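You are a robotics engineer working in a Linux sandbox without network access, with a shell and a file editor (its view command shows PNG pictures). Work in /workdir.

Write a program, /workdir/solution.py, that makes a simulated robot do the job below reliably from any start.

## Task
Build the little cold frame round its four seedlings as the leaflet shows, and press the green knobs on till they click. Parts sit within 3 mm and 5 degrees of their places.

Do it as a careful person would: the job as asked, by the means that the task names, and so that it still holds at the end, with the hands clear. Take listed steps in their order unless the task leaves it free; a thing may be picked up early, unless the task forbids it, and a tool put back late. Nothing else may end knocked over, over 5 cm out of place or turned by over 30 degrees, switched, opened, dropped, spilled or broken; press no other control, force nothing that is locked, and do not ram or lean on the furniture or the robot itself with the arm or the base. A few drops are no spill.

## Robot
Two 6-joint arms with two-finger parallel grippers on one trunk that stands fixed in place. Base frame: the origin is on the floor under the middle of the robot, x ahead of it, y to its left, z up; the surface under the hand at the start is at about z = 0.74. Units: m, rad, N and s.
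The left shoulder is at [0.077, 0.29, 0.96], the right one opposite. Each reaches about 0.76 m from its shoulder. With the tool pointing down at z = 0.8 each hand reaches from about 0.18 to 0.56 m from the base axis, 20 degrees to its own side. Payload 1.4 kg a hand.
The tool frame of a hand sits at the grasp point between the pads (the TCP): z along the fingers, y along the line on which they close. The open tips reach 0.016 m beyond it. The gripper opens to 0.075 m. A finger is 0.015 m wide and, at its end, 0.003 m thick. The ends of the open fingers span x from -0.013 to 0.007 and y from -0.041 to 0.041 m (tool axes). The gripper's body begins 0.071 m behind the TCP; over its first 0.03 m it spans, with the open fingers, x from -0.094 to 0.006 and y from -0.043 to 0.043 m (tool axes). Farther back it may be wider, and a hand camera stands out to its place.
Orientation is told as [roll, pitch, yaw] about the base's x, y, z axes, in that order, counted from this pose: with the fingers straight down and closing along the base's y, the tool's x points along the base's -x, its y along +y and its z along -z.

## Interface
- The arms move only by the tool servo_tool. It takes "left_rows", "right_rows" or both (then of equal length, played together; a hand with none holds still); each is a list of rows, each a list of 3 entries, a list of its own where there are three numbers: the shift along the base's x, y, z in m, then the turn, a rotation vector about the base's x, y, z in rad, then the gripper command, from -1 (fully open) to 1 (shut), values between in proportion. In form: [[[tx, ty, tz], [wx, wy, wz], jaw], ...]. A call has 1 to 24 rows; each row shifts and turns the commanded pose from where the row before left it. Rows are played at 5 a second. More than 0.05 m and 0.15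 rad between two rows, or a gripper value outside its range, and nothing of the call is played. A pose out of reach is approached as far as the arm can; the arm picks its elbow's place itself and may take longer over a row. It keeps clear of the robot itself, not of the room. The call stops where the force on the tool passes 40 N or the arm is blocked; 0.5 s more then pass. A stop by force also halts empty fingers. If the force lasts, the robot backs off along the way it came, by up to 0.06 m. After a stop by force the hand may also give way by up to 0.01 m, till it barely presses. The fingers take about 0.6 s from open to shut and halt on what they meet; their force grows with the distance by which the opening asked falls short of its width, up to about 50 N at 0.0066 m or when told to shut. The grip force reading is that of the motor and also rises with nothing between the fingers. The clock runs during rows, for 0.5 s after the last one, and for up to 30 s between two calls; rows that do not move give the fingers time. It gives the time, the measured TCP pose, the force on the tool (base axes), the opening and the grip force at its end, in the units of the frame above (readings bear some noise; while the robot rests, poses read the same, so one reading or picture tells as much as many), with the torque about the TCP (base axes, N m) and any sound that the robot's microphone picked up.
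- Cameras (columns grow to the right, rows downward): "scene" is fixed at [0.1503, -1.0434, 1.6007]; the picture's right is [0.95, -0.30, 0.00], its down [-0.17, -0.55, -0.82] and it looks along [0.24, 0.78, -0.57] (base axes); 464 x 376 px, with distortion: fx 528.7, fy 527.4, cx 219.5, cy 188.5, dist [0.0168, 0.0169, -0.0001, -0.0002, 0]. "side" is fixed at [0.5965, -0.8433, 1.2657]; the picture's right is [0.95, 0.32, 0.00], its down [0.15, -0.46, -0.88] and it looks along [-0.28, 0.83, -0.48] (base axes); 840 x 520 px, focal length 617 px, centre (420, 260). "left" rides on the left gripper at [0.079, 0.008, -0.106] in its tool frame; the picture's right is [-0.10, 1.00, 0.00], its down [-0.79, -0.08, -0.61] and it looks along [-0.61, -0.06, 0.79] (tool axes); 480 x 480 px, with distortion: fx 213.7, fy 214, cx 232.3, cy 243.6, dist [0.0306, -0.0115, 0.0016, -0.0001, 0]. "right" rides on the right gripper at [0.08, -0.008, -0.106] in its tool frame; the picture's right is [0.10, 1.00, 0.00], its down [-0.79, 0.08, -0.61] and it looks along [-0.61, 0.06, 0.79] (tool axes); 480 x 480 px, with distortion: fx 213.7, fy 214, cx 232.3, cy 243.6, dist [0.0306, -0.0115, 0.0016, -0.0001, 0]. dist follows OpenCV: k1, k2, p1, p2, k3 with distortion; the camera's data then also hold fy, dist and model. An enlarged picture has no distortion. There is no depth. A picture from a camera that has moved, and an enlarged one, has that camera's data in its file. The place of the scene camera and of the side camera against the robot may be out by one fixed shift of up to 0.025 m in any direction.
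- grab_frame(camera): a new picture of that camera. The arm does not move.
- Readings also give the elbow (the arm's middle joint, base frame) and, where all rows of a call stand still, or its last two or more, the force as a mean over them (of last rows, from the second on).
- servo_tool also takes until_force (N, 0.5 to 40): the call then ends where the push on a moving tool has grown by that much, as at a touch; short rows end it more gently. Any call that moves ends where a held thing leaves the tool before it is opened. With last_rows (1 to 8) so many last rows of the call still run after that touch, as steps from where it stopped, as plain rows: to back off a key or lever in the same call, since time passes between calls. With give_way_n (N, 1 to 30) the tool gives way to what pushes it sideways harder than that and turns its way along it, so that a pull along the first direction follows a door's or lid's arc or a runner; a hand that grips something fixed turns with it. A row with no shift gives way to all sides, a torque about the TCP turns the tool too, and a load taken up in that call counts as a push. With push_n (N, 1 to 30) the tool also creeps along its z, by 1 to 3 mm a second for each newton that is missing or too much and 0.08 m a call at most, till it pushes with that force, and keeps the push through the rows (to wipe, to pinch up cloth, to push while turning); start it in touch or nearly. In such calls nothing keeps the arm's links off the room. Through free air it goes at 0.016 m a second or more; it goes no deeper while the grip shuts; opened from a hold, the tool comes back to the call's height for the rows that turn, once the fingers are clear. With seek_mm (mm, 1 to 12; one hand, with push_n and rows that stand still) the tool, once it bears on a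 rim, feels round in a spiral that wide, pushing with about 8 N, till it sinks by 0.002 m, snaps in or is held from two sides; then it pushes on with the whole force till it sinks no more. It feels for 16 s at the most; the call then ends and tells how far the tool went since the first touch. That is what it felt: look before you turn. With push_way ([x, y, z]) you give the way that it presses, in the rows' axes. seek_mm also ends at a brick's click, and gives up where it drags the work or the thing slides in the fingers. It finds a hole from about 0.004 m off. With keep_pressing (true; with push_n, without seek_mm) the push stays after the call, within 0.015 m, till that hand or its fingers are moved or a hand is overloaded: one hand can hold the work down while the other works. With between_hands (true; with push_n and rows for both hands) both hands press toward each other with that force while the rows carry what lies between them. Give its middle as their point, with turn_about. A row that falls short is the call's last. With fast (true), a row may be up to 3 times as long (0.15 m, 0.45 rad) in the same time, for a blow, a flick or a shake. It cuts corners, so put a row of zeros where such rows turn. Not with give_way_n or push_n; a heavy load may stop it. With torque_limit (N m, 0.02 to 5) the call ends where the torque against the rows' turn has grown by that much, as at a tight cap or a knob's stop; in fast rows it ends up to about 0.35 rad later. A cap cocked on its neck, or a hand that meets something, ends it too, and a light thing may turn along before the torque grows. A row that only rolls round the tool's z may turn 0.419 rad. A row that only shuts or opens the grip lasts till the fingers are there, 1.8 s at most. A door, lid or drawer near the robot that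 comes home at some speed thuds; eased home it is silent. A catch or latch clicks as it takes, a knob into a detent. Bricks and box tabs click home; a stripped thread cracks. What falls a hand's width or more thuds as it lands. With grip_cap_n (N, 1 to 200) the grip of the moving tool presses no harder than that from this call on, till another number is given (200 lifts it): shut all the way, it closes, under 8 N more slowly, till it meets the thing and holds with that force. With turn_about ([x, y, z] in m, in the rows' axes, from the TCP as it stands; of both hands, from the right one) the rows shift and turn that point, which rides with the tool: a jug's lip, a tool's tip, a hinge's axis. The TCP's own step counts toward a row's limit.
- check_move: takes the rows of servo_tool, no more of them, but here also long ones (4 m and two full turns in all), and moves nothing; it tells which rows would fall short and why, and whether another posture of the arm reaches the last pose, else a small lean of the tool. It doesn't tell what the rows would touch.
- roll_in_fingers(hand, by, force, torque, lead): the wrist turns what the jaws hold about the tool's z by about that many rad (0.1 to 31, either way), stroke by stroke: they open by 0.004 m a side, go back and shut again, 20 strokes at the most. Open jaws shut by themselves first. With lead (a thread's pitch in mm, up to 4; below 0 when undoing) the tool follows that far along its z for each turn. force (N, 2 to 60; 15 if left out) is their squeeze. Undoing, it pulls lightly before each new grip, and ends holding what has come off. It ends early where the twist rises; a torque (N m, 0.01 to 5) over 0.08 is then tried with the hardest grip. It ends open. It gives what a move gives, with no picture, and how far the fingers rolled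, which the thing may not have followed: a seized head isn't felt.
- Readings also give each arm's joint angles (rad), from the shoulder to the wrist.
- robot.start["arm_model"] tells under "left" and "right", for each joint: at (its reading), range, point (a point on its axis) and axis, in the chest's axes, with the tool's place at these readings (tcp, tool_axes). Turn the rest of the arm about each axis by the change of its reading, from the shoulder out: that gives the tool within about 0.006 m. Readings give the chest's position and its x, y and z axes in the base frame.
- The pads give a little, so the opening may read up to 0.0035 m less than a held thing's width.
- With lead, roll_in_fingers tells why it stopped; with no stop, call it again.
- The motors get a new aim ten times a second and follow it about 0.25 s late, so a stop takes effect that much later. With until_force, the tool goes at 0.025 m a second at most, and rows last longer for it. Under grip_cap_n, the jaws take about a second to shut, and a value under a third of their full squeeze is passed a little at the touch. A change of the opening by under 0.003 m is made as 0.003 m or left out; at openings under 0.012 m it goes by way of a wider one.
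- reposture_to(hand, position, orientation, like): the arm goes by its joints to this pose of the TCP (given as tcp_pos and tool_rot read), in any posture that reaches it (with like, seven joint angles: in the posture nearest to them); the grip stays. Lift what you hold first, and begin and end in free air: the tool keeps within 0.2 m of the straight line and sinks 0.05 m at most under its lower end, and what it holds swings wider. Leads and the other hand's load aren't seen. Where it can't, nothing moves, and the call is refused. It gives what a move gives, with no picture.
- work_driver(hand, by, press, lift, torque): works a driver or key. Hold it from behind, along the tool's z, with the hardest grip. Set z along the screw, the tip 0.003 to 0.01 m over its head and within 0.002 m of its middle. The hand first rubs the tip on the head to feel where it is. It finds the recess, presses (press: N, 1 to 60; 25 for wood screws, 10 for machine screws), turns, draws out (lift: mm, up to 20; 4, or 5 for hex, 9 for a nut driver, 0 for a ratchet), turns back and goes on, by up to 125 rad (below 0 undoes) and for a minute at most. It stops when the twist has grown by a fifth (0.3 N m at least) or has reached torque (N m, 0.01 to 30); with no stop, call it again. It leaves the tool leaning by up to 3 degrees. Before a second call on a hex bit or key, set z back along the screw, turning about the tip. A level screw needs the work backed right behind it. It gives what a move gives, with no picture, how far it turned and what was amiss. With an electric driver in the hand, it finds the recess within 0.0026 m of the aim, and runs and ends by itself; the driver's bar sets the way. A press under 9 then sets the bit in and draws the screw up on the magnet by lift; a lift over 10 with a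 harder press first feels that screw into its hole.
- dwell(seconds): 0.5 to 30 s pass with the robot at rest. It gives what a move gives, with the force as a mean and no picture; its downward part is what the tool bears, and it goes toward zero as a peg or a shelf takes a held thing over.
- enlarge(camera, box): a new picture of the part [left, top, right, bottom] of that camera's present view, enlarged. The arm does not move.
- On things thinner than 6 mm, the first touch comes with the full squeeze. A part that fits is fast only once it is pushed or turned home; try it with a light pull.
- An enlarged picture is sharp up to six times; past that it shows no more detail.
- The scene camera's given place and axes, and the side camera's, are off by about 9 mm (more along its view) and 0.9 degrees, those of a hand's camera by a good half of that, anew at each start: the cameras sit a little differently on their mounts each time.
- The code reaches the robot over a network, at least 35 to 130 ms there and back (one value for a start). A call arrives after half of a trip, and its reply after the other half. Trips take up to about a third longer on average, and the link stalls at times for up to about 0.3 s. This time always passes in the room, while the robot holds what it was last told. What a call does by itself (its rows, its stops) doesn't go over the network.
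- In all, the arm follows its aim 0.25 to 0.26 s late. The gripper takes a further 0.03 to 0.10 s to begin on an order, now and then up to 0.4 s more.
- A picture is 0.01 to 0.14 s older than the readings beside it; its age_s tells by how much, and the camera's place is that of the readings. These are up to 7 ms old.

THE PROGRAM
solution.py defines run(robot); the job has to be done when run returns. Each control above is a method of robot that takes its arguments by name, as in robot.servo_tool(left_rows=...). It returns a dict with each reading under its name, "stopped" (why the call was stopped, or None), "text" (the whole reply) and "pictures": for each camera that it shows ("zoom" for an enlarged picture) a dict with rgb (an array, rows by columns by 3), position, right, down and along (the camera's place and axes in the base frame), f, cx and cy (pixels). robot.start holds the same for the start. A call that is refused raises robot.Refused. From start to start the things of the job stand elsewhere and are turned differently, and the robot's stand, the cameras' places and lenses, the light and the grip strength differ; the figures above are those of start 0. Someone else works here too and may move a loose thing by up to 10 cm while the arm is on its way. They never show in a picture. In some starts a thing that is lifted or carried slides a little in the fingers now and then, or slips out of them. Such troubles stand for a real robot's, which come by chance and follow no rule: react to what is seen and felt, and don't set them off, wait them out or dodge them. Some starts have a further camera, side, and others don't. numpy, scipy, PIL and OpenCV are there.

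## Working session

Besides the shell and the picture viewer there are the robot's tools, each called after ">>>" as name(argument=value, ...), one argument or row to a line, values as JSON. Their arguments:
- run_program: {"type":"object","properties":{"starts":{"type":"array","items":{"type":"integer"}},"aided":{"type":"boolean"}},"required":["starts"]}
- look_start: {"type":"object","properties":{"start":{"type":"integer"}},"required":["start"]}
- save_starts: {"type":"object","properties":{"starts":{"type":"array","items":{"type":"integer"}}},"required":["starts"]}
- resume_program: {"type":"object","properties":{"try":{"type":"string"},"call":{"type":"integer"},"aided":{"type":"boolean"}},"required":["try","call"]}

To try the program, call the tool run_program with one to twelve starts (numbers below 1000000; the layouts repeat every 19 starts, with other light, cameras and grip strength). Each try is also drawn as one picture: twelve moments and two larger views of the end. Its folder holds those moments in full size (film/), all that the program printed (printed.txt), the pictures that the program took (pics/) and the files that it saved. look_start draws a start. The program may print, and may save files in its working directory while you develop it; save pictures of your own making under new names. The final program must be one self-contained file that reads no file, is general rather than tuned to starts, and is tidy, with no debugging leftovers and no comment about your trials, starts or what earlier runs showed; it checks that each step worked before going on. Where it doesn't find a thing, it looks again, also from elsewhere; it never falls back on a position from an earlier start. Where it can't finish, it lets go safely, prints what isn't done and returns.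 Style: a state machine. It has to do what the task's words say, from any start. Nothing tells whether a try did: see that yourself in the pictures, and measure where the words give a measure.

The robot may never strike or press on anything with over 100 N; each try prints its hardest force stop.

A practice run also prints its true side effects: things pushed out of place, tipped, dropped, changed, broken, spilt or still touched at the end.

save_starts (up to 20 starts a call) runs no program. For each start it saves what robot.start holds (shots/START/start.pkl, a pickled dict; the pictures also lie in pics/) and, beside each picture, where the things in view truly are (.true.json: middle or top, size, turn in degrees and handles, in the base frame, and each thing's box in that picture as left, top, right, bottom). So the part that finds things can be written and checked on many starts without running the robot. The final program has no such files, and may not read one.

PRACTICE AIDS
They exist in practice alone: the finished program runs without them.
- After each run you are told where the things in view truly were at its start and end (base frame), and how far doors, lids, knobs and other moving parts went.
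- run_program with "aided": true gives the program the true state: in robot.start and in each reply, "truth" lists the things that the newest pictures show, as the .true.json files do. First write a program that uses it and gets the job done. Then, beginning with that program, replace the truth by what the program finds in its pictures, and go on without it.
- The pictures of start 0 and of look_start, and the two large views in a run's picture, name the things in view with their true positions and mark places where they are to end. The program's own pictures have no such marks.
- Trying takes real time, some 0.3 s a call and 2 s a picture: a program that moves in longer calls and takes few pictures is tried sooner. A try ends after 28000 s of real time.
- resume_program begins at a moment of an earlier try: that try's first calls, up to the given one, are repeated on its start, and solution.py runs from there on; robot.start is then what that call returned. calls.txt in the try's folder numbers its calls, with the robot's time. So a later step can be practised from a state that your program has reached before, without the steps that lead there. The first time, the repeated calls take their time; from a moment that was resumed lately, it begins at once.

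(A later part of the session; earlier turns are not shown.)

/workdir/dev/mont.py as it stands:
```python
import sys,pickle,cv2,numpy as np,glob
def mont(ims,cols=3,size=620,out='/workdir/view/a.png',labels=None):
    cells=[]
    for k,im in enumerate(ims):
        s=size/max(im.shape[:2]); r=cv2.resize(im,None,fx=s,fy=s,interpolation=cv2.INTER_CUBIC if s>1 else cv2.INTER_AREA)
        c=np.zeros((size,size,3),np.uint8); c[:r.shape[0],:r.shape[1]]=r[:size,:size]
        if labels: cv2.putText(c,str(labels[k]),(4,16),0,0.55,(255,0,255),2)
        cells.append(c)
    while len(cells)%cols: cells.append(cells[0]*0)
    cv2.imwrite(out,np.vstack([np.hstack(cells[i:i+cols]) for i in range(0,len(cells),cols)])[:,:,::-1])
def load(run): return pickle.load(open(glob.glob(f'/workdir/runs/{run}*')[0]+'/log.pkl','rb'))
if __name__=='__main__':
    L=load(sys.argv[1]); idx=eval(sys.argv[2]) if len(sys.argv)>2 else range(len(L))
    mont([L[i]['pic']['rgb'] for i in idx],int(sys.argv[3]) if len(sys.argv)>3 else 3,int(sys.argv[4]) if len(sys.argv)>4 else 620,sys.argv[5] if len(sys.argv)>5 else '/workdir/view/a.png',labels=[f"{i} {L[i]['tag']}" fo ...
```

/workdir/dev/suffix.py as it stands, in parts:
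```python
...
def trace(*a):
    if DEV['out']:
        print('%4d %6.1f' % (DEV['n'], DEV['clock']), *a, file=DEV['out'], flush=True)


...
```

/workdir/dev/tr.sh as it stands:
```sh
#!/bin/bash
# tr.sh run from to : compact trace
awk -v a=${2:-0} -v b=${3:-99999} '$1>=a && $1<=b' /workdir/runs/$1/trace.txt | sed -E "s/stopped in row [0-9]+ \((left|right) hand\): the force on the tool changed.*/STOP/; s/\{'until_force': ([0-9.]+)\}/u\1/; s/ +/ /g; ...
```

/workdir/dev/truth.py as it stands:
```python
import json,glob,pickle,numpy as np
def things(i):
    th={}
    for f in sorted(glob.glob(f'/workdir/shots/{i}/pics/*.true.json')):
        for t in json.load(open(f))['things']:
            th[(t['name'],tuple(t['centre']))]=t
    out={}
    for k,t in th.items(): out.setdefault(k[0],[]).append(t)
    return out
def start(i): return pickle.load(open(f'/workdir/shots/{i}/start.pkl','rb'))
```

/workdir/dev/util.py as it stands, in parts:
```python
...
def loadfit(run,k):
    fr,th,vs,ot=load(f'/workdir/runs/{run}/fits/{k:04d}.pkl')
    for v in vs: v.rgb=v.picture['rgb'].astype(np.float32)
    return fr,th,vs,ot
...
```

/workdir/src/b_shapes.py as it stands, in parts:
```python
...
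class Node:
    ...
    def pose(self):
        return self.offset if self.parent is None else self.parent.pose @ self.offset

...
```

>>> run_program(
  starts=[1,3,5,6,8,9,10,11,12,13,14,15],
)

```text
start 1: the program ran to its end; ended at 742 s after 677 calls; force stops 0; side effects: none; picture: runs/017_start1/film.png
truly, at the start (base frame, m): frame base middle [0.456, 0.121, 0.751], turned -91.0 degrees; potted seedling middle [0.489, -0.288, 0.776], turned -95.0 degrees; potted seedling middle [0.687, -0.217, 0.776], turned -49.0 degrees; potted seedling middle [0.296, -0.261, 0.776], turned -7.0 degrees; potted seedling middle [0.393, -0.256, 0.776], turned -18.0 degrees; corner post middle [0.512, -0.052, 0.814], turned -173.0 degrees; corner post middle [0.519, -0.107, 0.814], turned 97.0 degrees; corner post middle [0.526, -0.163, 0.814], turned -173.0 degrees; corner post middle [0.532, -0.218, 0.814], turned 97.0 degrees; short pane middle [0.473, 0.392, 0.791], turned -98.0 degrees; short pane middle [0.512, 0.386, 0.791], turned -98.0 degrees; long pane middle [0.552, 0.381, 0.791], turned -98.0 degrees; long pane middle [0.592, 0.375, 0.791], turned -98.0 degrees; top frame middle [0.329, 0.396, 0.748], turned -80.0 degrees; frame lid middle [0.34, -0.062, 0.755], turned -86.0 degrees; frame lid middle [0.28, -0.159, 0.755], turned 92.0 degrees
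truly, at the end (base frame, m): frame base middle [0.456, 0.121, 0.751], turned -91.0 degrees; potted seedling middle [0.487, 0.079, 0.788], turned -50.0 degrees; potted seedling middle [0.426, 0.165, 0.788], turned -80.0 degrees; potted seedling middle [0.488, 0.162, 0.788], turned 38.0 degrees; potted seedling middle [0.426, 0.08, 0.788], turned 72.0 degrees; corner post middle [0.523, 0.215, 0.814], turned 179.0 degrees; corner post middle [0.39, 0.026, 0.814], turned -1.0 degrees; corner post middle [0.393, 0.216, 0.814], turned -91.0 degrees; corner post middle [0.52, 0.025, 0.814], turned 90.0 degrees; short pane middle [0.455, 0.026, 0.807], turned 180.0 degrees; short pane middle [0.458, 0.215, 0.807], turned 179.0 degrees; long pane middle [0.522, 0.12, 0.807], turned 89.0 degrees; long pane middle [0.392, 0.121, 0.807], turned 89.0 degrees; top frame middle [0.456, 0.121, 0.862], turned -91.0 degrees; frame lid middle [0.34, -0.062, 0.755], turned -86.0 degrees; frame lid middle [0.28, -0.159, 0.755], turned 92.0 degrees
677 choose trouble: no grasp gets a knob to its place
Stopped: no grasp gets a knob to its place.
done {'pot': 4, 'post': 4, 'short pane': 2, 'long pane': 2, 'frame': 1, 'knob': 2, 'lid': 0} real 1051 cpu 83

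start 3: the program ran to its end; ended at 58 s after 56 calls; force stops 0; side effects: none; picture: runs/017_start3/film.png
truly, at the start (base frame, m): frame base middle [0.429, 0.229, 0.751], turned 87.0 degrees; potted seedling middle [0.393, -0.159, 0.776], turned 50.0 degrees; potted seedling middle [0.294, -0.194, 0.776], turned -172.0 degrees; potted seedling middle [0.263, 0.199, 0.776], turned 179.0 degrees; potted seedling middle [0.41, -0.248, 0.776], turned 82.0 degrees; corner post middle [0.521, 0.061, 0.814], turned -178.0 degrees; corner post middle [0.522, 0.005, 0.814], turned 92.0 degrees; corner post middle [0.524, -0.051, 0.814], turned -178.0 degrees; corner post middle [0.526, -0.107, 0.814], turned 92.0 degrees; short pane middle [0.449, 0.51, 0.791], turned -79.0 degrees; short pane middle [0.488, 0.518, 0.791], turned -79.0 degrees; long pane middle [0.527, 0.526, 0.791], turned -79.0 degrees; long pane middle [0.566, 0.533, 0.791], turned -79.0 degrees; top frame middle [0.317, 0.506, 0.748], turned -91.0 degrees; frame lid middle [0.272, 0.036, 0.755], turned -87.0 degrees; frame lid middle [0.338, -0.065, 0.755], turned -95.0 degrees
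truly, at the end (base frame, m): frame base middle [0.429, 0.229, 0.751], turned 87.0 degrees; potted seedling middle [0.393, -0.159, 0.776], turned 50.0 degrees; potted seedling middle [0.294, -0.194, 0.776], turned -172.0 degrees; potted seedling middle [0.263, 0.199, 0.776], turned 179.0 degrees; potted seedling middle [0.41, -0.248, 0.776], turned 82.0 degrees; corner post middle [0.521, 0.061, 0.814], turned -178.0 degrees; corner post middle [0.522, 0.005, 0.814], turned 92.0 degrees; corner post middle [0.524, -0.051, 0.814], turned -178.0 degrees; corner post middle [0.526, -0.107, 0.814], turned 92.0 degrees; short pane middle [0.449, 0.51, 0.791], turned -79.0 degrees; short pane middle [0.488, 0.518, 0.791], turned -79.0 degrees; long pane middle [0.527, 0.526, 0.791], turned -79.0 degrees; long pane middle [0.566, 0.533, 0.791], turned -79.0 degrees; top frame middle [0.317, 0.506, 0.748], turned -91.0 degrees; frame lid middle [0.272, 0.036, 0.755], turned -87.0 degrees; frame lid middle [0.338, -0.065, 0.755], turned -95.0 degrees
56 wake trouble: the arms are not calibrated
Stopped: the arms are not calibrated.
done {} real 70 cpu 9

start 5: the program ran to its end; ended at 724 s after 713 calls; force stops 0; side effects: frame knob is still touched; picture: runs/017_start5/film.png
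truly, at the start (base frame, m): frame base middle [0.44, -0.03, 0.751], turned -90.0 degrees; potted seedling middle [0.284, -0.124, 0.776], turned -68.0 degrees; potted seedling middle [0.322, -0.463, 0.776], turned 125.0 degrees; potted seedling middle [0.575, -0.082, 0.776], turned -176.0 degrees; potted seedling middle [0.563, -0.484, 0.776], turned 11.0 degrees; corner post middle [0.549, -0.187, 0.814], turned 177.0 degrees; corner post middle [0.546, -0.243, 0.814], turned 87.0 degrees; corner post middle [0.543, -0.299, 0.814], turned 177.0 degrees; corner post middle [0.54, -0.355, 0.814], turned 87.0 degrees; short pane middle [0.491, 0.2, 0.791], turned -54.0 degrees; short pane middle [0.523, 0.223, 0.791], turned -54.0 degrees; long pane middle [0.555, 0.247, 0.791], turned -54.0 degrees; long pane middle [0.588, 0.27, 0.791], turned -54.0 degrees; top frame middle [0.325, 0.225, 0.748], turned -90.0 degrees; frame lid middle [0.314, -0.225, 0.755], turned -119.0 degrees; frame lid middle [0.441, -0.247, 0.755], turned 173.0 degrees
truly, at the end (base frame, m): frame base middle [0.44, -0.03, 0.751], turned -90.0 degrees; potted seedling middle [0.47, 0.011, 0.788], turned -22.0 degrees; potted seedling middle [0.409, 0.012, 0.788], turned 111.0 degrees; potted seedling middle [0.41, -0.071, 0.788], turned -176.0 degrees; potted seedling middle [0.47, -0.072, 0.788], turned 56.0 degrees; corner post middle [0.375, 0.065, 0.814], turned -90.0 degrees; corner post middle [0.375, -0.125, 0.814], turned 0.0 degrees; corner post middle [0.505, 0.065, 0.814], turned 179.0 degrees; corner post middle [0.505, -0.125, 0.814], turned 90.0 degrees; short pane middle [0.44, -0.125, 0.807], turned 0.0 degrees; short pane middle [0.44, 0.065, 0.807], turned 0.0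 degrees; long pane middle [0.505, -0.03, 0.807], turned -90.0 degrees; long pane middle [0.375, -0.03, 0.807], turned -90.0 degrees; top frame middle [0.441, -0.031, 0.862], turned -90.0 degrees; frame lid middle [0.314, -0.225, 0.755], turned -119.0 degrees; frame lid middle [0.441, -0.247, 0.755], turned 173.0 degrees
713 carry trouble: the knob can not be brought to its place as it is held
Stopped: the knob can not be brought to its place as it is held.
done {'pot': 4, 'post': 4, 'short pane': 2, 'long pane': 2, 'frame': 1, 'knob': 0, 'lid': 0} real 1056 cpu 80

start 6: the program ran to its end; ended at 655 s after 571 calls; force stops 0; side effects: frame knob is still touched; frame post does not stay where it was left; picture: runs/017_start6/film.png
truly, at the start (base frame, m): frame base middle [0.388, -0.001, 0.751], turned 0.0 degrees; potted seedling middle [0.213, -0.123, 0.776], turned -90.0 degrees; potted seedling middle [0.268, -0.198, 0.776], turned -28.0 degrees; potted seedling middle [0.337, -0.159, 0.776], turned 89.0 degrees; potted seedling middle [0.377, -0.404, 0.776], turned -131.0 degrees; corner post middle [0.502, -0.158, 0.814], turned -167.0 degrees; corner post middle [0.514, -0.213, 0.814], turned 103.0 degrees; corner post middle [0.527, -0.267, 0.814], turned -167.0 degrees; corner post middle [0.539, -0.322, 0.814], turned 103.0 degrees; short pane middle [0.436, 0.29, 0.791], turned -101.0 degrees; short pane middle [0.476, 0.283, 0.791], turned -101.0 degrees; long pane middle [0.515, 0.275, 0.791], turned -101.0 degrees; long pane middle [0.554, 0.268, 0.791], turned -101.0 degrees; top frame middle [0.275, 0.28, 0.748], turned -90.0 degrees; frame lid middle [0.226, -0.394, 0.755], turned -163.0 degrees; frame lid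 middle [0.386, -0.261, 0.755], turned -67.0 degrees
truly, at the end (base frame, m): frame base middle [0.404, 0.009, 0.751], turned -9.0 degrees; potted seedling middle [0.45, 0.032, 0.788], turned 113.0 degrees; potted seedling middle [0.441, -0.026, 0.788], turned -66.0 degrees; potted seedling middle [0.368, 0.045, 0.788], turned 37.0 degrees; potted seedling middle [0.359, -0.014, 0.788], turned -30.0 degrees; corner post middle [0.331, 0.087, 0.84], turned -100.0 degrees; corner post middle [0.518, 0.054, 0.816], turned 171.0 degrees; corner post middle [0.303, -0.04, 0.828], turned -11.0 degrees; corner post middle [0.495, -0.074, 0.816], turned 81.0 degrees; short pane middle [0.506, -0.01, 0.809], turned 80.0 degrees; short pane middle [0.312, 0.025, 0.807], turned 79.0 degrees; long pane middle [0.4, -0.057, 0.818], turned 170.0 degrees; long pane middle [0.423, 0.071, 0.822], turned 170.0 degrees; top frame middle [0.421, 0.004, 0.877], turned 170.0 degrees; frame lid middle [0.226, -0.394, 0.755], turned -163.0 degrees; frame lid middle [0.386, -0.261, 0.755], turned -67.0 degrees
571 press trouble: the knob does not click
Stopped: the knob does not click.
done {'pot': 4, 'post': 4, 'short pane': 2, 'long pane': 2, 'frame': 1, 'knob': 0, 'lid': 0} real 961 cpu 73

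start 8: the program ran to its end; ended at 770 s after 698 calls; force stops 0; side effects: frame knob is still touched; picture: runs/017_start8/film.png
truly, at the start (base frame, m): frame base middle [0.44, 0.17, 0.751], turned -90.0 degrees; potted seedling middle [0.281, -0.294, 0.776], turned 114.0 degrees; potted seedling middle [0.411, -0.307, 0.776], turned 103.0 degrees; potted seedling middle [0.58, 0.183, 0.776], turned -65.0 degrees; potted seedling middle [0.629, -0.28, 0.776], turned 132.0 degrees; corner post middle [0.525, -0.054, 0.814], turned 164.0 degrees; corner post middle [0.51, -0.108, 0.814], turned 74.0 degrees; corner post middle [0.495, -0.162, 0.814], turned 164.0 degrees; corner post middle [0.48, -0.216, 0.814], turned 74.0 degrees; short pane middle [0.475, 0.482, 0.791], turned -95.0 degrees; short pane middle [0.515, 0.479, 0.791], turned -95.0 degrees; long pane middle [0.555, 0.475, 0.791], turned -95.0 degrees; long pane middle [0.594, 0.472, 0.791], turned -95.0 degrees; top frame middle [0.348, 0.446, 0.748], turned -89.0 degrees; frame lid middle [0.31, -0.027, 0.755], turned 22.0 degrees; frame lid middle [0.327, -0.176, 0.755], turned -10.0 degrees
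truly, at the end (base frame, m): frame base middle [0.438, 0.171, 0.751], turned -89.0 degrees; potted seedling middle [0.47, 0.129, 0.788], turned 84.0 degrees; potted seedling middle [0.408, 0.213, 0.788], turned 87.0 degrees; potted seedling middle [0.466, 0.213, 0.788], turned -53.0 degrees; potted seedling middle [0.409, 0.129, 0.788], turned 162.0 degrees; corner post middle [0.505, 0.077, 0.814], turned 90.0 degrees; corner post middle [0.375, 0.075, 0.814], turned 1.0 degrees; corner post middle [0.502, 0.266, 0.814], turned -180.0 degrees; corner post middle [0.305, 0.263, 0.761], turned 1.0 degrees; short pane middle [0.44, 0.077, 0.807], turned -179.0 degrees; short pane middle [0.429, 0.31, 0.757], turned 169.0 degrees; long pane middle [0.503, 0.172, 0.807], turned 91.0 degrees; long pane middle [0.373, 0.17, 0.807], turned 91.0 degrees; top frame middle [0.439, 0.171, 0.862], turned -89.0 degrees; frame lid middle [0.31, -0.027, 0.755], turned 22.0 degrees; frame lid middle [0.327, -0.176, 0.755], turned -10.0 degrees
698 carry trouble: the knob can not be brought to its place as it is held
Stopped: the knob can not be brought to its place as it is held.
done {'pot': 4, 'post': 4, 'short pane': 2, 'long pane': 2, 'frame': 1, 'knob': 0, 'lid': 0} real 1168 cpu 73

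start 9: the program ran to its end; ended at 650 s after 630 calls; force stops 0; side effects: frame pane is still touched; picture: runs/017_start9/film.png
truly, at the start (base frame, m): frame base middle [0.459, 0.136, 0.751], turned -89.0 degrees; potted seedling middle [0.618, 0.076, 0.776], turned 178.0 degrees; potted seedling middle [0.741, -0.093, 0.776], turned -166.0 degrees; potted seedling middle [0.471, -0.355, 0.776], turned -17.0 degrees; potted seedling middle [0.441, -0.262, 0.776], turned -74.0 degrees; corner post middle [0.546, -0.071, 0.814], turned 177.0 degrees; corner post middle [0.543, -0.127, 0.814], turned 87.0 degrees; corner post middle [0.54, -0.183, 0.814], turned 177.0 degrees; corner post middle [0.537, -0.239, 0.814], turned 87.0 degrees; short pane middle [0.478, 0.379, 0.791], turned -89.0 degrees; short pane middle [0.518, 0.379, 0.791], turned -89.0 degrees; long pane middle [0.558, 0.38, 0.791], turned -89.0 degrees; long pane middle [0.598, 0.38, 0.791], turned -89.0 degrees; top frame middle [0.343, 0.401, 0.748], turned -99.0 degrees; frame lid middle [0.345, -0.07, 0.755], turned -99.0 degrees; frame lid middle [0.322, -0.183, 0.755], turned -82.0 degrees
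truly, at the end (base frame, m): frame base middle [0.459, 0.136, 0.751], turned -89.0 degrees; potted seedling middle [0.488, 0.177, 0.788], turned -136.0 degrees; potted seedling middle [0.429, 0.179, 0.788], turned -166.0 degrees; potted seedling middle [0.429, 0.093, 0.788], turned 29.0 degrees; potted seedling middle [0.49, 0.094, 0.788], turned -57.0 degrees; corner post middle [0.526, 0.042, 0.814], turned 92.0 degrees; corner post middle [0.396, 0.039, 0.814], turned 1.0 degrees; corner post middle [0.522, 0.232, 0.814], turned -179.0 degrees; corner post middle [0.392, 0.23, 0.814], turned -179.0 degrees; short pane middle [0.46, 0.04, 0.807], turned -179.0 degrees; short pane middle [0.457, 0.231, 0.9], turned -179.0 degrees; long pane middle [0.554, 0.372, 0.791], turned -104.0 degrees; long pane middle [0.595, 0.362, 0.791], turned -104.0 degrees; top frame middle [0.343, 0.401, 0.748], turned -99.0 degrees; frame lid middle [0.345, -0.07, 0.755], turned -99.0 degrees; frame lid middle [0.322, -0.183, 0.755], turned -82.0 degrees
630 insert trouble: the short pane does not go in
Stopped: the short pane does not go in.
done {'pot': 4, 'post': 4, 'short pane': 1, 'long pane': 0, 'frame': 0, 'knob': 0, 'lid': 0} real 989 cpu 60

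start 10: the program ran to its end; ended at 822 s after 741 calls; force stops 0; side effects: frame top is still touched; picture: runs/017_start10/film.png
truly, at the start (base frame, m): frame base middle [0.456, 0.16, 0.751], turned 82.0 degrees; potted seedling middle [0.404, -0.264, 0.776], turned -26.0 degrees; potted seedling middle [0.564, -0.281, 0.776], turned 167.0 degrees; potted seedling middle [0.31, -0.348, 0.776], turned 0.0 degrees; potted seedling middle [0.305, -0.219, 0.776], turned -28.0 degrees; corner post middle [0.559, -0.009, 0.814], turned -178.0 degrees; corner post middle [0.561, -0.065, 0.814], turned 92.0 degrees; corner post middle [0.563, -0.121, 0.814], turned -178.0 degrees; corner post middle [0.564, -0.177, 0.814], turned 92.0 degrees; short pane middle [0.502, 0.417, 0.791], turned -82.0 degrees; short pane middle [0.541, 0.423, 0.791], turned -82.0 degrees; long pane middle [0.581, 0.429, 0.791], turned -82.0 degrees; long pane middle [0.621, 0.435, 0.791], turned -82.0 degrees; top frame middle [0.357, 0.461, 0.748], turned 76.0 degrees; frame lid middle [0.347, -0.035, 0.755], turned -92.0 degrees; frame lid middle [0.391, -0.128, 0.755], turned -84.0 degrees
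truly, at the end (base frame, m): frame base middle [0.466, 0.162, 0.751], turned 94.0 degrees; potted seedling middle [0.499, 0.121, 0.788], turned 83.0 degrees; potted seedling middle [0.438, 0.119, 0.788], turned -161.0 degrees; potted seedling middle [0.434, 0.201, 0.788], turned 3.0 degrees; potted seedling middle [0.494, 0.205, 0.788], turned -55.0 degrees; corner post middle [0.537, 0.071, 0.814], turned 94.0 degrees; corner post middle [0.525, 0.261, 0.814], turned -177.0 degrees; corner post middle [0.395, 0.252, 0.814], turned -87.0 degrees; corner post middle [0.408, 0.063, 0.814], turned 4.0 degrees; short pane middle [0.472, 0.067, 0.807], turned -176.0 degrees; short pane middle [0.46, 0.257, 0.807], turned -176.0 degrees; long pane middle [0.401, 0.158, 0.807], turned 94.0 degrees; long pane middle [0.532, 0.166, 0.807], turned 94.0 degrees; top frame middle [0.467, 0.162, 0.862], turned 94.0 degrees; frame lid middle [0.347, -0.035, 0.755], turned -92.0 degrees; frame lid middle [0.391, -0.128, 0.755], turned -84.0 degrees
741 verify trouble: the knob is not in its place
Stopped: the knob is not in its place.
done {'pot': 4, 'post': 4, 'short pane': 2, 'long pane': 2, 'frame': 1, 'knob': 0, 'lid': 0} real 1241 cpu 75

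start 11: the program ran to its end; ended at 640 s after 584 calls; force stops 0; side effects: frame knob is still touched; picture: runs/017_start11/film.png
truly, at the start (base frame, m): frame base middle [0.402, 0.148, 0.751], turned 2.0 degrees; potted seedling middle [0.49, 0.009, 0.776], turned -110.0 degrees; potted seedling middle [0.748, -0.264, 0.776], turned -77.0 degrees; potted seedling middle [0.467, -0.395, 0.776], turned -51.0 degrees; potted seedling middle [0.282, -0.283, 0.776], turned 165.0 degrees; corner post middle [0.487, -0.09, 0.814], turned -172.0 degrees; corner post middle [0.495, -0.146, 0.814], turned 98.0 degrees; corner post middle [0.502, -0.201, 0.814], turned -172.0 degrees; corner post middle [0.51, -0.256, 0.814], turned 98.0 degrees; short pane middle [0.491, 0.4, 0.791], turned -101.0 degrees; short pane middle [0.53, 0.392, 0.791], turned -101.0 degrees; long pane middle [0.569, 0.385, 0.791], turned -101.0 degrees; long pane middle [0.609, 0.377, 0.791], turned -101.0 degrees; top frame middle [0.35, 0.399, 0.748], turned -84.0 degrees; frame lid middle [0.386, -0.276, 0.755], turned 93.0 degrees; frame lid middle [0.34, -0.122, 0.755], turned -72.0 degrees
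truly, at the end (base frame, m): frame base middle [0.402, 0.148, 0.751], turned 2.0 degrees; potted seedling middle [0.442, 0.178, 0.788], turned -171.0 degrees; potted seedling middle [0.358, 0.176, 0.788], turned -77.0 degrees; potted seedling middle [0.362, 0.115, 0.788], turned 11.0 degrees; potted seedling middle [0.444, 0.119, 0.788], turned -75.0 degrees; corner post middle [0.494, 0.216, 0.814], turned -180.0 degrees; corner post middle [0.499, 0.085, 0.814], turned 92.0 degrees; corner post middle [0.304, 0.21, 0.814], turned -88.0 degrees; corner post middle [0.309, 0.079, 0.814], turned 2.0 degrees; short pane middle [0.496, 0.15, 0.807], turned 92.0 degrees; short pane middle [0.307, 0.145, 0.807], turned 92.0 degrees; long pane middle [0.399, 0.213, 0.807], turned -178.0 degrees; long pane middle [0.403, 0.083, 0.807], turned -178.0 degrees; top frame middle [0.401, 0.148, 0.862], turned -178.0 degrees; frame lid middle [0.386, -0.276, 0.755], turned 93.0 degrees; frame lid middle [0.34, -0.122, 0.755], turned -72.0 degrees
584 carry trouble: the knob can not be brought to its place as it is held
Stopped: the knob can not be brought to its place as it is held.
done {'pot': 4, 'post': 4, 'short pane': 2, 'long pane': 2, 'frame': 1, 'knob': 0, 'lid': 0} real 876 cpu 63

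start 12: the program ran to its end; ended at 1013 s after 952 calls; force stops 0; side effects: frame knob is still touched; picture: runs/017_start12/film.png
truly, at the start (base frame, m): frame base middle [0.448, 0.042, 0.751], turned -2.0 degrees; potted seedling middle [0.63, -0.011, 0.776], turned 107.0 degrees; potted seedling middle [0.452, -0.379, 0.776], turned -97.0 degrees; potted seedling middle [0.533, -0.456, 0.776], turned -111.0 degrees; potted seedling middle [0.373, -0.46, 0.776], turned -58.0 degrees; corner post middle [0.511, -0.139, 0.814], turned -150.0 degrees; corner post middle [0.54, -0.188, 0.814], turned 120.0 degrees; corner post middle [0.568, -0.236, 0.814], turned -150.0 degrees; corner post middle [0.596, -0.284, 0.814], turned 120.0 degrees; short pane middle [0.51, 0.319, 0.791], turned -93.0 degrees; short pane middle [0.55, 0.317, 0.791], turned -93.0 degrees; long pane middle [0.59, 0.315, 0.791], turned -93.0 degrees; long pane middle [0.63, 0.312, 0.791], turned -93.0 degrees; top frame middle [0.372, 0.338, 0.748], turned -89.0 degrees; frame lid middle [0.344, -0.178, 0.755], turned -73.0 degrees; frame lid middle [0.345, -0.297, 0.755], turned -83.0 degrees
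truly, at the end (base frame, m): frame base middle [0.445, 0.039, 0.751], turned 6.0 degrees; potted seedling middle [0.399, 0.066, 0.788], turned 82.0 degrees; potted seedling middle [0.484, 0.073, 0.788], turned -62.0 degrees; potted seedling middle [0.405, 0.005, 0.788], turned -61.0 degrees; potted seedling middle [0.49, 0.014, 0.788], turned 38.0 degrees; corner post middle [0.533, 0.113, 0.814], turned -174.0 degrees; corner post middle [0.343, 0.094, 0.814], turned -84.0 degrees; corner post middle [0.357, -0.036, 0.814], turned 6.0 degrees; corner post middle [0.545, -0.017, 0.814], turned 96.0 degrees; short pane middle [0.539, 0.049, 0.807], turned 96.0 degrees; short pane middle [0.35, 0.029, 0.807], turned 96.0 degrees; long pane middle [0.439, 0.104, 0.807], turned -174.0 degrees; long pane middle [0.451, -0.026, 0.807], turned -174.0 degrees; top frame middle [0.444, 0.039, 0.862], turned -174.0 degrees; frame lid middle [0.344, -0.178, 0.755], turned -73.0 degrees; frame lid middle [0.345, -0.297, 0.755], turned -83.0 degrees
952 press trouble: the knob does not click
Stopped: the knob does not click.
done {'pot': 4, 'post': 4, 'short pane': 2, 'long pane': 2, 'frame': 1, 'knob': 2, 'lid': 0} real 1677 cpu 107

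start 13: the program ran to its end; ended at 2297 s after 2248 calls; force stops 0; side effects: none; picture: runs/017_start13/film.png
truly, at the start (base frame, m): frame base middle [0.49, 0.07, 0.751], turned -90.0 degrees; potted seedling middle [0.643, 0.119, 0.776], turned -116.0 degrees; potted seedling middle [0.513, -0.332, 0.776], turned 133.0 degrees; potted seedling middle [0.5, -0.095, 0.776], turned 61.0 degrees; potted seedling middle [0.412, -0.395, 0.776], turned 104.0 degrees; corner post middle [0.599, -0.12, 0.814], turned -175.0 degrees; corner post middle [0.604, -0.176, 0.814], turned 95.0 degrees; corner post middle [0.609, -0.232, 0.814], turned -175.0 degrees; corner post middle [0.614, -0.288, 0.814], turned 95.0 degrees; short pane middle [0.544, 0.353, 0.791], turned -82.0 degrees; short pane middle [0.584, 0.359, 0.791], turned -82.0 degrees; long pane middle [0.623, 0.364, 0.791], turned -82.0 degrees; long pane middle [0.663, 0.37, 0.791], turned -82.0 degrees; top frame middle [0.409, 0.366, 0.748], turned -91.0 degrees; frame lid middle [0.359, -0.125, 0.755], turned -82.0 degrees; frame lid middle [0.383, -0.25, 0.755], turned -142.0 degrees
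truly, at the end (base frame, m): frame base middle [0.46, 0.055, 0.751], turned -90.0 degrees; potted seedling middle [0.49, 0.013, 0.788], turned 170.0 degrees; potted seedling middle [0.431, 0.013, 0.788], turned 148.0 degrees; potted seedling middle [0.489, 0.096, 0.788], turned 17.0 degrees; potted seedling middle [0.431, 0.097, 0.788], turned 120.0 degrees; corner post middle [0.525, 0.15, 0.814], turned 180.0 degrees; corner post middle [0.395, -0.04, 0.814], turned 0.0 degrees; corner post middle [0.394, 0.15, 0.814], turned -90.0 degrees; corner post middle [0.525, -0.04, 0.814], turned 89.0 degrees; short pane middle [0.46, -0.04, 0.807], turned 0.0 degrees; short pane middle [0.46, 0.149, 0.807], turned 0.0 degrees; long pane middle [0.605, 0.366, 0.791], turned -60.0 degrees; long pane middle [0.638, 0.386, 0.791], turned -60.0 degrees; top frame middle [0.396, 0.365, 0.748], turned -93.0 degrees; frame lid middle [0.359, -0.125, 0.755], turned -82.0 degrees; frame lid middle [0.383, -0.25, 0.755], turned -142.0 degrees
2248 grasp trouble: the long pane is not where it should be
Stopped: the long pane is not where it should be.
done {'pot': 4, 'post': 4, 'short pane': 2, 'long pane': 0, 'frame': 0, 'knob': 0, 'lid': 0} real 2699 cpu 194

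start 14: the program ran to its end; ended at 680 s after 686 calls; force stops 0; side effects: frame pane is still touched; picture: runs/017_start14/film.png
truly, at the start (base frame, m): frame base middle [0.446, 0.173, 0.751], turned -88.0 degrees; potted seedling middle [0.678, -0.044, 0.776], turned 73.0 degrees; potted seedling middle [0.602, 0.117, 0.776], turned 134.0 degrees; potted seedling middle [0.297, -0.264, 0.776], turned 179.0 degrees; potted seedling middle [0.466, -0.242, 0.776], turned 81.0 degrees; corner post middle [0.531, 0.007, 0.814], turned 179.0 degrees; corner post middle [0.53, -0.049, 0.814], turned 89.0 degrees; corner post middle [0.529, -0.105, 0.814], turned 179.0 degrees; corner post middle [0.529, -0.161, 0.814], turned 89.0 degrees; short pane middle [0.484, 0.454, 0.791], turned -90.0 degrees; short pane middle [0.524, 0.455, 0.791], turned -90.0 degrees; long pane middle [0.564, 0.455, 0.791], turned -90.0 degrees; long pane middle [0.604, 0.455, 0.791], turned -90.0 degrees; top frame middle [0.348, 0.449, 0.748], turned -92.0 degrees; frame lid middle [0.386, -0.017, 0.755], turned -100.0 degrees; frame lid middle [0.304, -0.141, 0.755], turned 97.0 degrees
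truly, at the end (base frame, m): frame base middle [0.446, 0.173, 0.751], turned -88.0 degrees; potted seedling middle [0.478, 0.133, 0.788], turned 121.0 degrees; potted seedling middle [0.415, 0.213, 0.788], turned -148.0 degrees; potted seedling middle [0.476, 0.216, 0.788], turned -88.0 degrees; potted seedling middle [0.418, 0.13, 0.788], turned 128.0 degrees; corner post middle [0.508, 0.271, 0.814], turned 92.0 degrees; corner post middle [0.378, 0.266, 0.814], turned 2.0 degrees; corner post middle [0.385, 0.075, 0.814], turned -88.0 degrees; corner post middle [0.515, 0.081, 0.814], turned 92.0 degrees; short pane middle [0.449, 0.078, 0.807], turned -178.0 degrees; short pane middle [0.442, 0.268, 0.807], turned -177.0 degrees; long pane middle [0.563, 0.448, 0.791], turned -104.0 degrees; long pane middle [0.512, 0.19, 0.907], turned 92.0 degrees; top frame middle [0.348, 0.449, 0.748], turned -92.0 degrees; frame lid middle [0.386, -0.017, 0.755], turned -100.0 degrees; frame lid middle [0.304, -0.141, 0.755], turned 97.0 degrees
686 insert trouble: the long pane does not go in
Stopped: the long pane does not go in.
done {'pot': 4, 'post': 4, 'short pane': 2, 'long pane': 0, 'frame': 0, 'knob': 0, 'lid': 0} real 1097 cpu 75

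start 15: the program ran to its end; ended at 736 s after 695 calls; force stops 0; side effects: frame knob is still touched; picture: runs/017_start15/film.png
truly, at the start (base frame, m): frame base middle [0.434, 0.161, 0.751], turned -83.0 degrees; potted seedling middle [0.752, -0.027, 0.776], turned -171.0 degrees; potted seedling middle [0.453, -0.103, 0.776], turned -23.0 degrees; potted seedling middle [0.427, -0.193, 0.776], turned -155.0 degrees; potted seedling middle [0.391, -0.326, 0.776], turned 97.0 degrees; corner post middle [0.543, -0.02, 0.814], turned 175.0 degrees; corner post middle [0.538, -0.076, 0.814], turned 85.0 degrees; corner post middle [0.534, -0.132, 0.814], turned 175.0 degrees; corner post middle [0.529, -0.187, 0.814], turned 85.0 degrees; short pane middle [0.496, 0.446, 0.791], turned -81.0 degrees; short pane middle [0.536, 0.452, 0.791], turned -81.0 degrees; long pane middle [0.575, 0.459, 0.791], turned -81.0 degrees; long pane middle [0.615, 0.465, 0.791], turned -81.0 degrees; top frame middle [0.355, 0.484, 0.748], turned -93.0 degrees; frame lid middle [0.317, -0.03, 0.755], turned -91.0 degrees; frame lid middle [0.302, -0.171, 0.755], turned -82.0 degrees
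truly, at the end (base frame, m): frame base middle [0.434, 0.161, 0.751], turned -83.0 degrees; potted seedling middle [0.399, 0.2, 0.788], turned -154.0 degrees; potted seedling middle [0.459, 0.205, 0.788], turned 13.0 degrees; potted seedling middle [0.41, 0.116, 0.788], turned -177.0 degrees; potted seedling middle [0.469, 0.122, 0.788], turned 74.0 degrees; corner post middle [0.487, 0.263, 0.814], turned -173.0 degrees; corner post middle [0.51, 0.074, 0.814], turned 97.0 degrees; corner post middle [0.358, 0.247, 0.814], turned -83.0 degrees; corner post middle [0.381, 0.058, 0.814], turned 6.0 degrees; short pane middle [0.446, 0.066, 0.807], turned -173.0 degrees; short pane middle [0.423, 0.254, 0.807], turned -173.0 degrees; long pane middle [0.498, 0.168, 0.807], turned 97.0 degrees; long pane middle [0.369, 0.152, 0.807], turned 97.0 degrees; top frame middle [0.434, 0.16, 0.862], turned -83.0 degrees; frame lid middle [0.317, -0.03, 0.755], turned -91.0 degrees; frame lid middle [0.302, -0.171, 0.755], turned -82.0 degrees
695 carry trouble: the knob can not be brought to its place as it is held
Stopped: the knob can not be brought to its place as it is held.
done {'pot': 4, 'post': 4, 'short pane': 2, 'long pane': 2, 'frame': 1, 'knob': 2, 'lid': 0} real 1038 cpu 85
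```

```bash
cd /workdir/dev; last(){ n=$(grep -n "STATE grasp" ../runs/$1/trace.txt | tail -1 | cut -d: -f2 | awk '{print $1}'); W=170 bash tr.sh $1 $n | grep -v "rows u1[02]" | sed -E "s/\{'push_n': ([0-9]+), 'push_way': \[0, 0, -1\]\}/p\1/; s/\[[0-9. ]{25,}\]//" ; }; for s in 5 8 11 15; do echo "== $s"; last 017_start$s | grep -E "grasp|carry knob|grip_cap"; done; echo == 6; last 017_start6 | tail -14; echo == 12; last 017_start12 | tail -12; echo == 10; last 017_start10 | tail -16
```

```text
== 5
702 STATE grasp right knob [247.73 -18.52 740. ] tilt 20
711 r 1 rows {'grip_cap_n': 200} z 765.2 F [0.2, -0.8, 5.2] w 20.2 g 57.5 
713 fit 181 carry knob [0.62] knob 2.3/1.0
== 8
691 STATE grasp left knob [262.33 103.57 740. ] tilt 20
696 l 1 rows {'grip_cap_n': 200} z 758.0 F [-0.8, 0.9, 1.3] w 20.0 g 53.1 
698 fit 183 carry knob [0.63] knob 1.0/1.0
== 11
573 STATE grasp left knob [ 246.96 -133.71 740. ] tilt 20
582 l 1 rows {'grip_cap_n': 200} z 760.6 F [-0.2, 0.1, -0.2] w 19.9 g 55.7 
584 fit 153 carry knob [0.66] knob 0.6/2.6
== 15
687 STATE grasp left knob [334.32 337.81 740. ] tilt 0
693 l 1 rows {'grip_cap_n': 200} z 757.0 F [-0.5, -0.5, -0.7] w 19.9 g 50.6 
695 fit 182 carry knob [0.61] knob 2.8/3.2
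== 6
561 off [-0.35 -0.12 14.19] [ 0.52 1.22 -0.26] miss 0.4
562 l 1 rows u8 z 898.9 F [-0.4, -0.2, 2.6] w 19.8 g 59.7 
563 l 1 rows u8 z 898.8 F [-1.1, 0.7, 4.5] w 19.8 g 58.5 
565 fit 149 measure knob  base 4.1/0.3 hand 2.0/0.4 hand 4.0/1.4 knob 0.7/2.1
565 off [ 1.92 -0.56 0.88] [-1.62 -2.41 -0.02] miss 2.0
565 STATE press
566 l 10 rows p12 z 896.9 F [-4.4, 3.4, 11.2] w 19.8 g 59.7 
567 l 10 rows p20 z 893.8 F [-6.3, 5.4, 16.1] w 19.8 g 59.3 
568 l 10 rows p26 z 890.0 F [-5.7, 5.6, 20.4] w 19.8 g 58.9 
569 l 10 rows p30 z 878.8 F [-2.4, 4.9, 22.3] w 19.8 g 58.6 
570 l 10 rows p30 z 876.7 F [-9.2, 9.5, 30.7] w 19.8 g 59.1 
571 l 6 rows p1 z 889.9 F [-0.2, 2.0, 15.1] w 19.8 g 59.4 
571 TROUBLE the knob does not click
571 STATE give_up
== 12
944 r 1 rows u8 z 907.9 F [-1.0, 0.3, 2.2] w 19.8 g 58.0 
946 fit 236 measure knob  base 0.7/0.2 hand 0.8/0.4 hand 0.6/0.3 knob 0.6/0.7
946 off [ 1.82 -0. 1.36] [ 0.28 -0.93 -0.83] miss 1.8
946 STATE press
947 r 10 rows p12 z 905.3 F [-5.3, -2.1, 8.9] w 19.8 g 58.2 
948 r 10 rows p20 z 900.1 F [-8.2, -6.1, 19.1] w 19.8 g 57.9 
949 r 10 rows p26 z 901.4 F [-6.6, -5.6, 23.3] w 19.8 g 57.8 
950 r 10 rows p30 z 899.3 F [-8.9, -6.6, 27.8] w 19.8 g 58.1 
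951 r 10 rows p30 z 893.8 F [-8.5, -5.1, 28.8] w 19.8 g 57.8 [('heard', 'pop')]
952 r 6 rows p1 z 901.0 F [1.8, 1.7, 10.8] w 19.8 g 57.7 
952 TROUBLE the knob does not click
952 STATE give_up
== 10
731 fit 190 measure knob  base 0.6/0.2 hand 1.8/0.4 hand 1.9/0.5 knob 0.7/0.2
731 off [2.98 2.38 1.9 ] [0.19 0.01 0.13] miss 3.8
731 STATE press
732 r 10 rows p12 z 902.5 F [-5.3, -5.0, 11.5] w 19.8 g 51.0 
733 r 10 rows p20 z 899.4 F [-4.3, -4.3, 14.2] w 19.7 g 51.0 
734 r 10 rows p26 z 895.4 F [-4.7, -6.9, 19.7] w 19.8 g 50.7 
735 r 10 rows p30 z 883.7 F [-6.9, -9.7, 26.6] w 19.8 g 51.4 
736 r 10 rows p30 z 882.9 F [-7.8, -10.1, 28.1] w 19.8 g 51.0 
737 r 6 rows p1 z 893.2 F [0.8, -2.0, 14.7] w 19.9 g 51.2 [('heard', 'snap')]
737 STATE release
738 r 1 rows {} z 889.6 F [-0.4, -1.7, 13.9] w 27.8 g 0.0 
739 STATE verify
741 fit 191 measure knob  base 2.9/1.6 hand 4.4/0.4 hand 0.5/0.2 knob 2.6/0.4
741 off [0. 0. 0.] [ 0. 0. -0.] miss 0.0
741 TROUBLE the knob is not in its place
741 STATE give_up
```

```bash
cd /workdir/runs; for r in 017_start*; do awk -v r=${r#017_} '/STATE grasp/{k=$5" "$6; t=$NF} /STATE press/{printf "\n%s %s tilt %s:", r,k,t} /push_n/&&!/seek/{s=$0; sub(/.*push_n.: /,"",s); sub(/,.* z /," z",s); sub(/ w .* g [0-9.]+/,"",s); gsub(/[\[\],()\047]|heard/,"",s); gsub(/ +/," ",s); printf " | p%s", s}' $r/trace.txt; done; echo; grep -h "heard" 017*/trace.txt | grep -v push_n | sed -E 's/ +/ /g' | cut -c1-150; grep -l heard 017*/trace.txt
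```

```text
start1 left knob tilt 20: | p12 z889.4 F -0.3 -0.2 11.6  | p20 z886.7 F -2.8 0.6 17.1 snap | p1 z889.5 F -1.4 1.0 1.8 
start1 left knob tilt 20: | p12 z887.0 F -0.5 0.5 12.7 snap | p1 z888.2 F -0.5 -0.5 1.2 
start10 right knob tilt 50: | p12 z902.5 F -5.3 -5.0 11.5  | p20 z899.4 F -4.3 -4.3 14.2  | p26 z895.4 F -4.7 -6.9 19.7  | p30 z883.7 F -6.9 -9.7 26.6  | p30 z882.9 F -7.8 -10.1 28.1  | p1 z893.2 F 0.8 -2.0 14.7 snap
start12 right knob tilt 0: | p12 z893.3 F 1.6 -1.3 12.4 snap | p1 z894.4 F -0.5 -0.6 1.6 
start12 left knob tilt 0: | p12 z890.9 F 0.2 2.1 12.1 snap | p1 z892.0 F -2.4 1.0 0.5 
start12 right knob tilt 40: | p12 z905.3 F -5.3 -2.1 8.9  | p20 z900.1 F -8.2 -6.1 19.1  | p26 z901.4 F -6.6 -5.6 23.3  | p30 z899.3 F -8.9 -6.6 27.8  | p30 z893.8 F -8.5 -5.1 28.8 pop | p1 z901.0 F 1.8 1.7 10.8 
start15 left knob tilt 20: | p12 z891.5 F -1.8 0.5 14.1 snap | p1 z892.9 F -0.1 -0.7 2.6 
start15 left knob tilt 20: | p12 z893.6 F -1.3 1.2 12.0  | p20 z891.6 F -1.5 1.3 20.6 snap | p1 z893.8 F -1.9 1.1 1.9 
start6 left knob tilt 40: | p12 z896.9 F -4.4 3.4 11.2  | p20 z893.8 F -6.3 5.4 16.1  | p26 z890.0 F -5.7 5.6 20.4  | p30 z878.8 F -2.4 4.9 22.3  | p30 z876.7 F -9.2 9.5 30.7  | p1 z889.9 F -0.2 2.0 15.1 
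017_start1/trace.txt
017_start10/trace.txt
017_start12/trace.txt
017_start15/trace.txt
```

```bash
cd /workdir/dev; for s in 9 14; do grep -E "face_post|fit_rack" ../runs/017_start$s/trace.txt | head -18 | awk '{printf "%s:%s ", $4, $(NF-3)=="post"?$(NF-2):$0}' | sed -E 's/ +/ /g' | cut -c1-20 >/dev/null; grep -E "face_post" ../runs/017_start$s/trace.txt | awk '{printf "%s%s ", $4,$7}'; echo; done; python - <<'E'
from util import *
ims=[]
for s in (9,14):
    run=f'017_start{s}'
    ks=[int(l.split()[3]) for l in open(f'/workdir/runs/{run}/trace.txt') if 'face_post' in l]
    fr,th,vs,ot=loadfit(run,ks[0]); ims.append(vs[0].picture['rgb']); print(vs[0].picture['f'], vs[0].pose[:3,3])
    ks=[int(l.split()[3]) for l in open(f'/workdir/runs/{run}/trace.txt') if 'sight post' in l]
    fr,th,vs,ot=loadfit(run,ks[0]); ims.append(vs[0].picture['rgb'])
cv2.imwrite('/workdir/view/a.png',np.hstack(ims)[...,::-1])
E
echo; bash tr.sh 017_start8 | grep -E "STATE grasp|STOP|seek|heard| off " | awk '/STATE grasp/{print} /seek|heard/{print substr($0,1,60)} / off /{l=$0} /STATE grasp/{print "   last:" l}' | tail -32 | cut -c1-100
```

```text
3[0.91] 4[0.85] 5[0.82] 6[0.91] 7[0.79] 8[0.69] 9[0.89] 10[0.97] 11[0.95] 12[0.91] 13[0.83] 14[0.88] 15[0.84] 16[0.8] 17[0.79] 18[0.83] 
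3[0.85] 4[0.91] 5[0.73] 6[0.66] 7[0.83] 8[0.81] 9[0.85] 10[0.88] 11[0.89] 12[0.82] 13[0.73] 14[0.77] 15[0.75] 16[0.77] 17[0.77] 18[0.78] 
345.5 [ 0.45 -0.22  1.02]
384.2 [ 0.5  -0.22  1.03]

97 STATE grasp right pot [ 400.91 -317.01 740. ] tilt 40
   last:97 off [1.41 0.1 0.2 ] [-0.02 0.07 0. ] miss 1.4
122 STATE grasp left pot [580.5 170.63 740. ] tilt 20
   last:122 off [0.53 1.02 0.21] [ 0.03 0.05 -0. ] miss 1.2
158 STATE grasp right pot [ 620.67 -294.62 740. ] tilt 30
   last:158 off [-1.29 0.44 0.27] [-0.08 -0.06 0. ] miss 1.4
196 STATE grasp right post [ 474.15 -225.9 760.65] tilt 50
   last:196 off [0.1 0.01 0.2 ] [0.02 0.03 0. ] miss 0.1
242 STATE grasp right post [ 491.92 -172.19 760.62] tilt 20
   last:242 off [-0.11 -0.02 0.16] [0.02 0.21 0.24] miss 0.2
275 STATE grasp left post [373.87 68.77 762.35] tilt 10
   last:275 off [0.13 0.05 0.35] [0.1 0.12 0.05] miss 0.1
309 STATE grasp left post [523.25 -62.35 759.89] tilt 40
   last:309 off [-0.07 -0.3 -0.03] [0.05 0.05 0.04] miss 0.3
353 STATE grasp right post [ 505.5 -119.28 760.35] tilt 20
   last:353 off [0.22 0.1 0.22] [-0.06 -0.31 0.73] miss 0.4
395 STATE grasp left short pane [478.7 474.28 743.97] tilt 20
   last:395 off [-0.06 -0.37 0.09] [-0.1 -0.3 0. ] miss 0.4
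407 STATE grasp left short pane [483.16 492.02 743.96] tilt 20
   last:395 off [-0.06 -0.37 0.09] [-0.1 -0.3 0. ] miss 0.4
437 STATE grasp left short pane [519.24 475.43 744.05] tilt 20
   last:437 off [-0.04 0.7 -0.43] [-0.08 -0.3 -0.25] miss 1.0
485 l 1 rows {'push_n': 6, 'push_way': [0, 0, -1], 'seek_mm'
574 l 1 rows {'push_n': 6, 'push_way': [0, 0, -1], 'seek_mm'
598 STATE grasp left long pane [556.28 459.66 743.73] tilt 40
   last:598 off [1.7 0.87 0.39] [ 0.39 -0.87 -0.89] miss 2.5
635 STATE grasp left long pane [593.85 445.38 743.71] tilt 30
   last:635 off [ 0.22 -0.02 -0.3 ] [-0.2 -0. -0.23] miss 0.6
667 STATE grasp left frame [353.06 438.11 740. ] tilt 20
   last:667 off [-0.62 -0.54 0.38] [ 0.14 -0.44 0.04] miss 0.9
691 STATE grasp left knob [262.33 103.57 740. ] tilt 20
   last:691 off [ 0.12 -0.13 0.44] [ 0.26 -0.33 -0.01] miss 0.2
```

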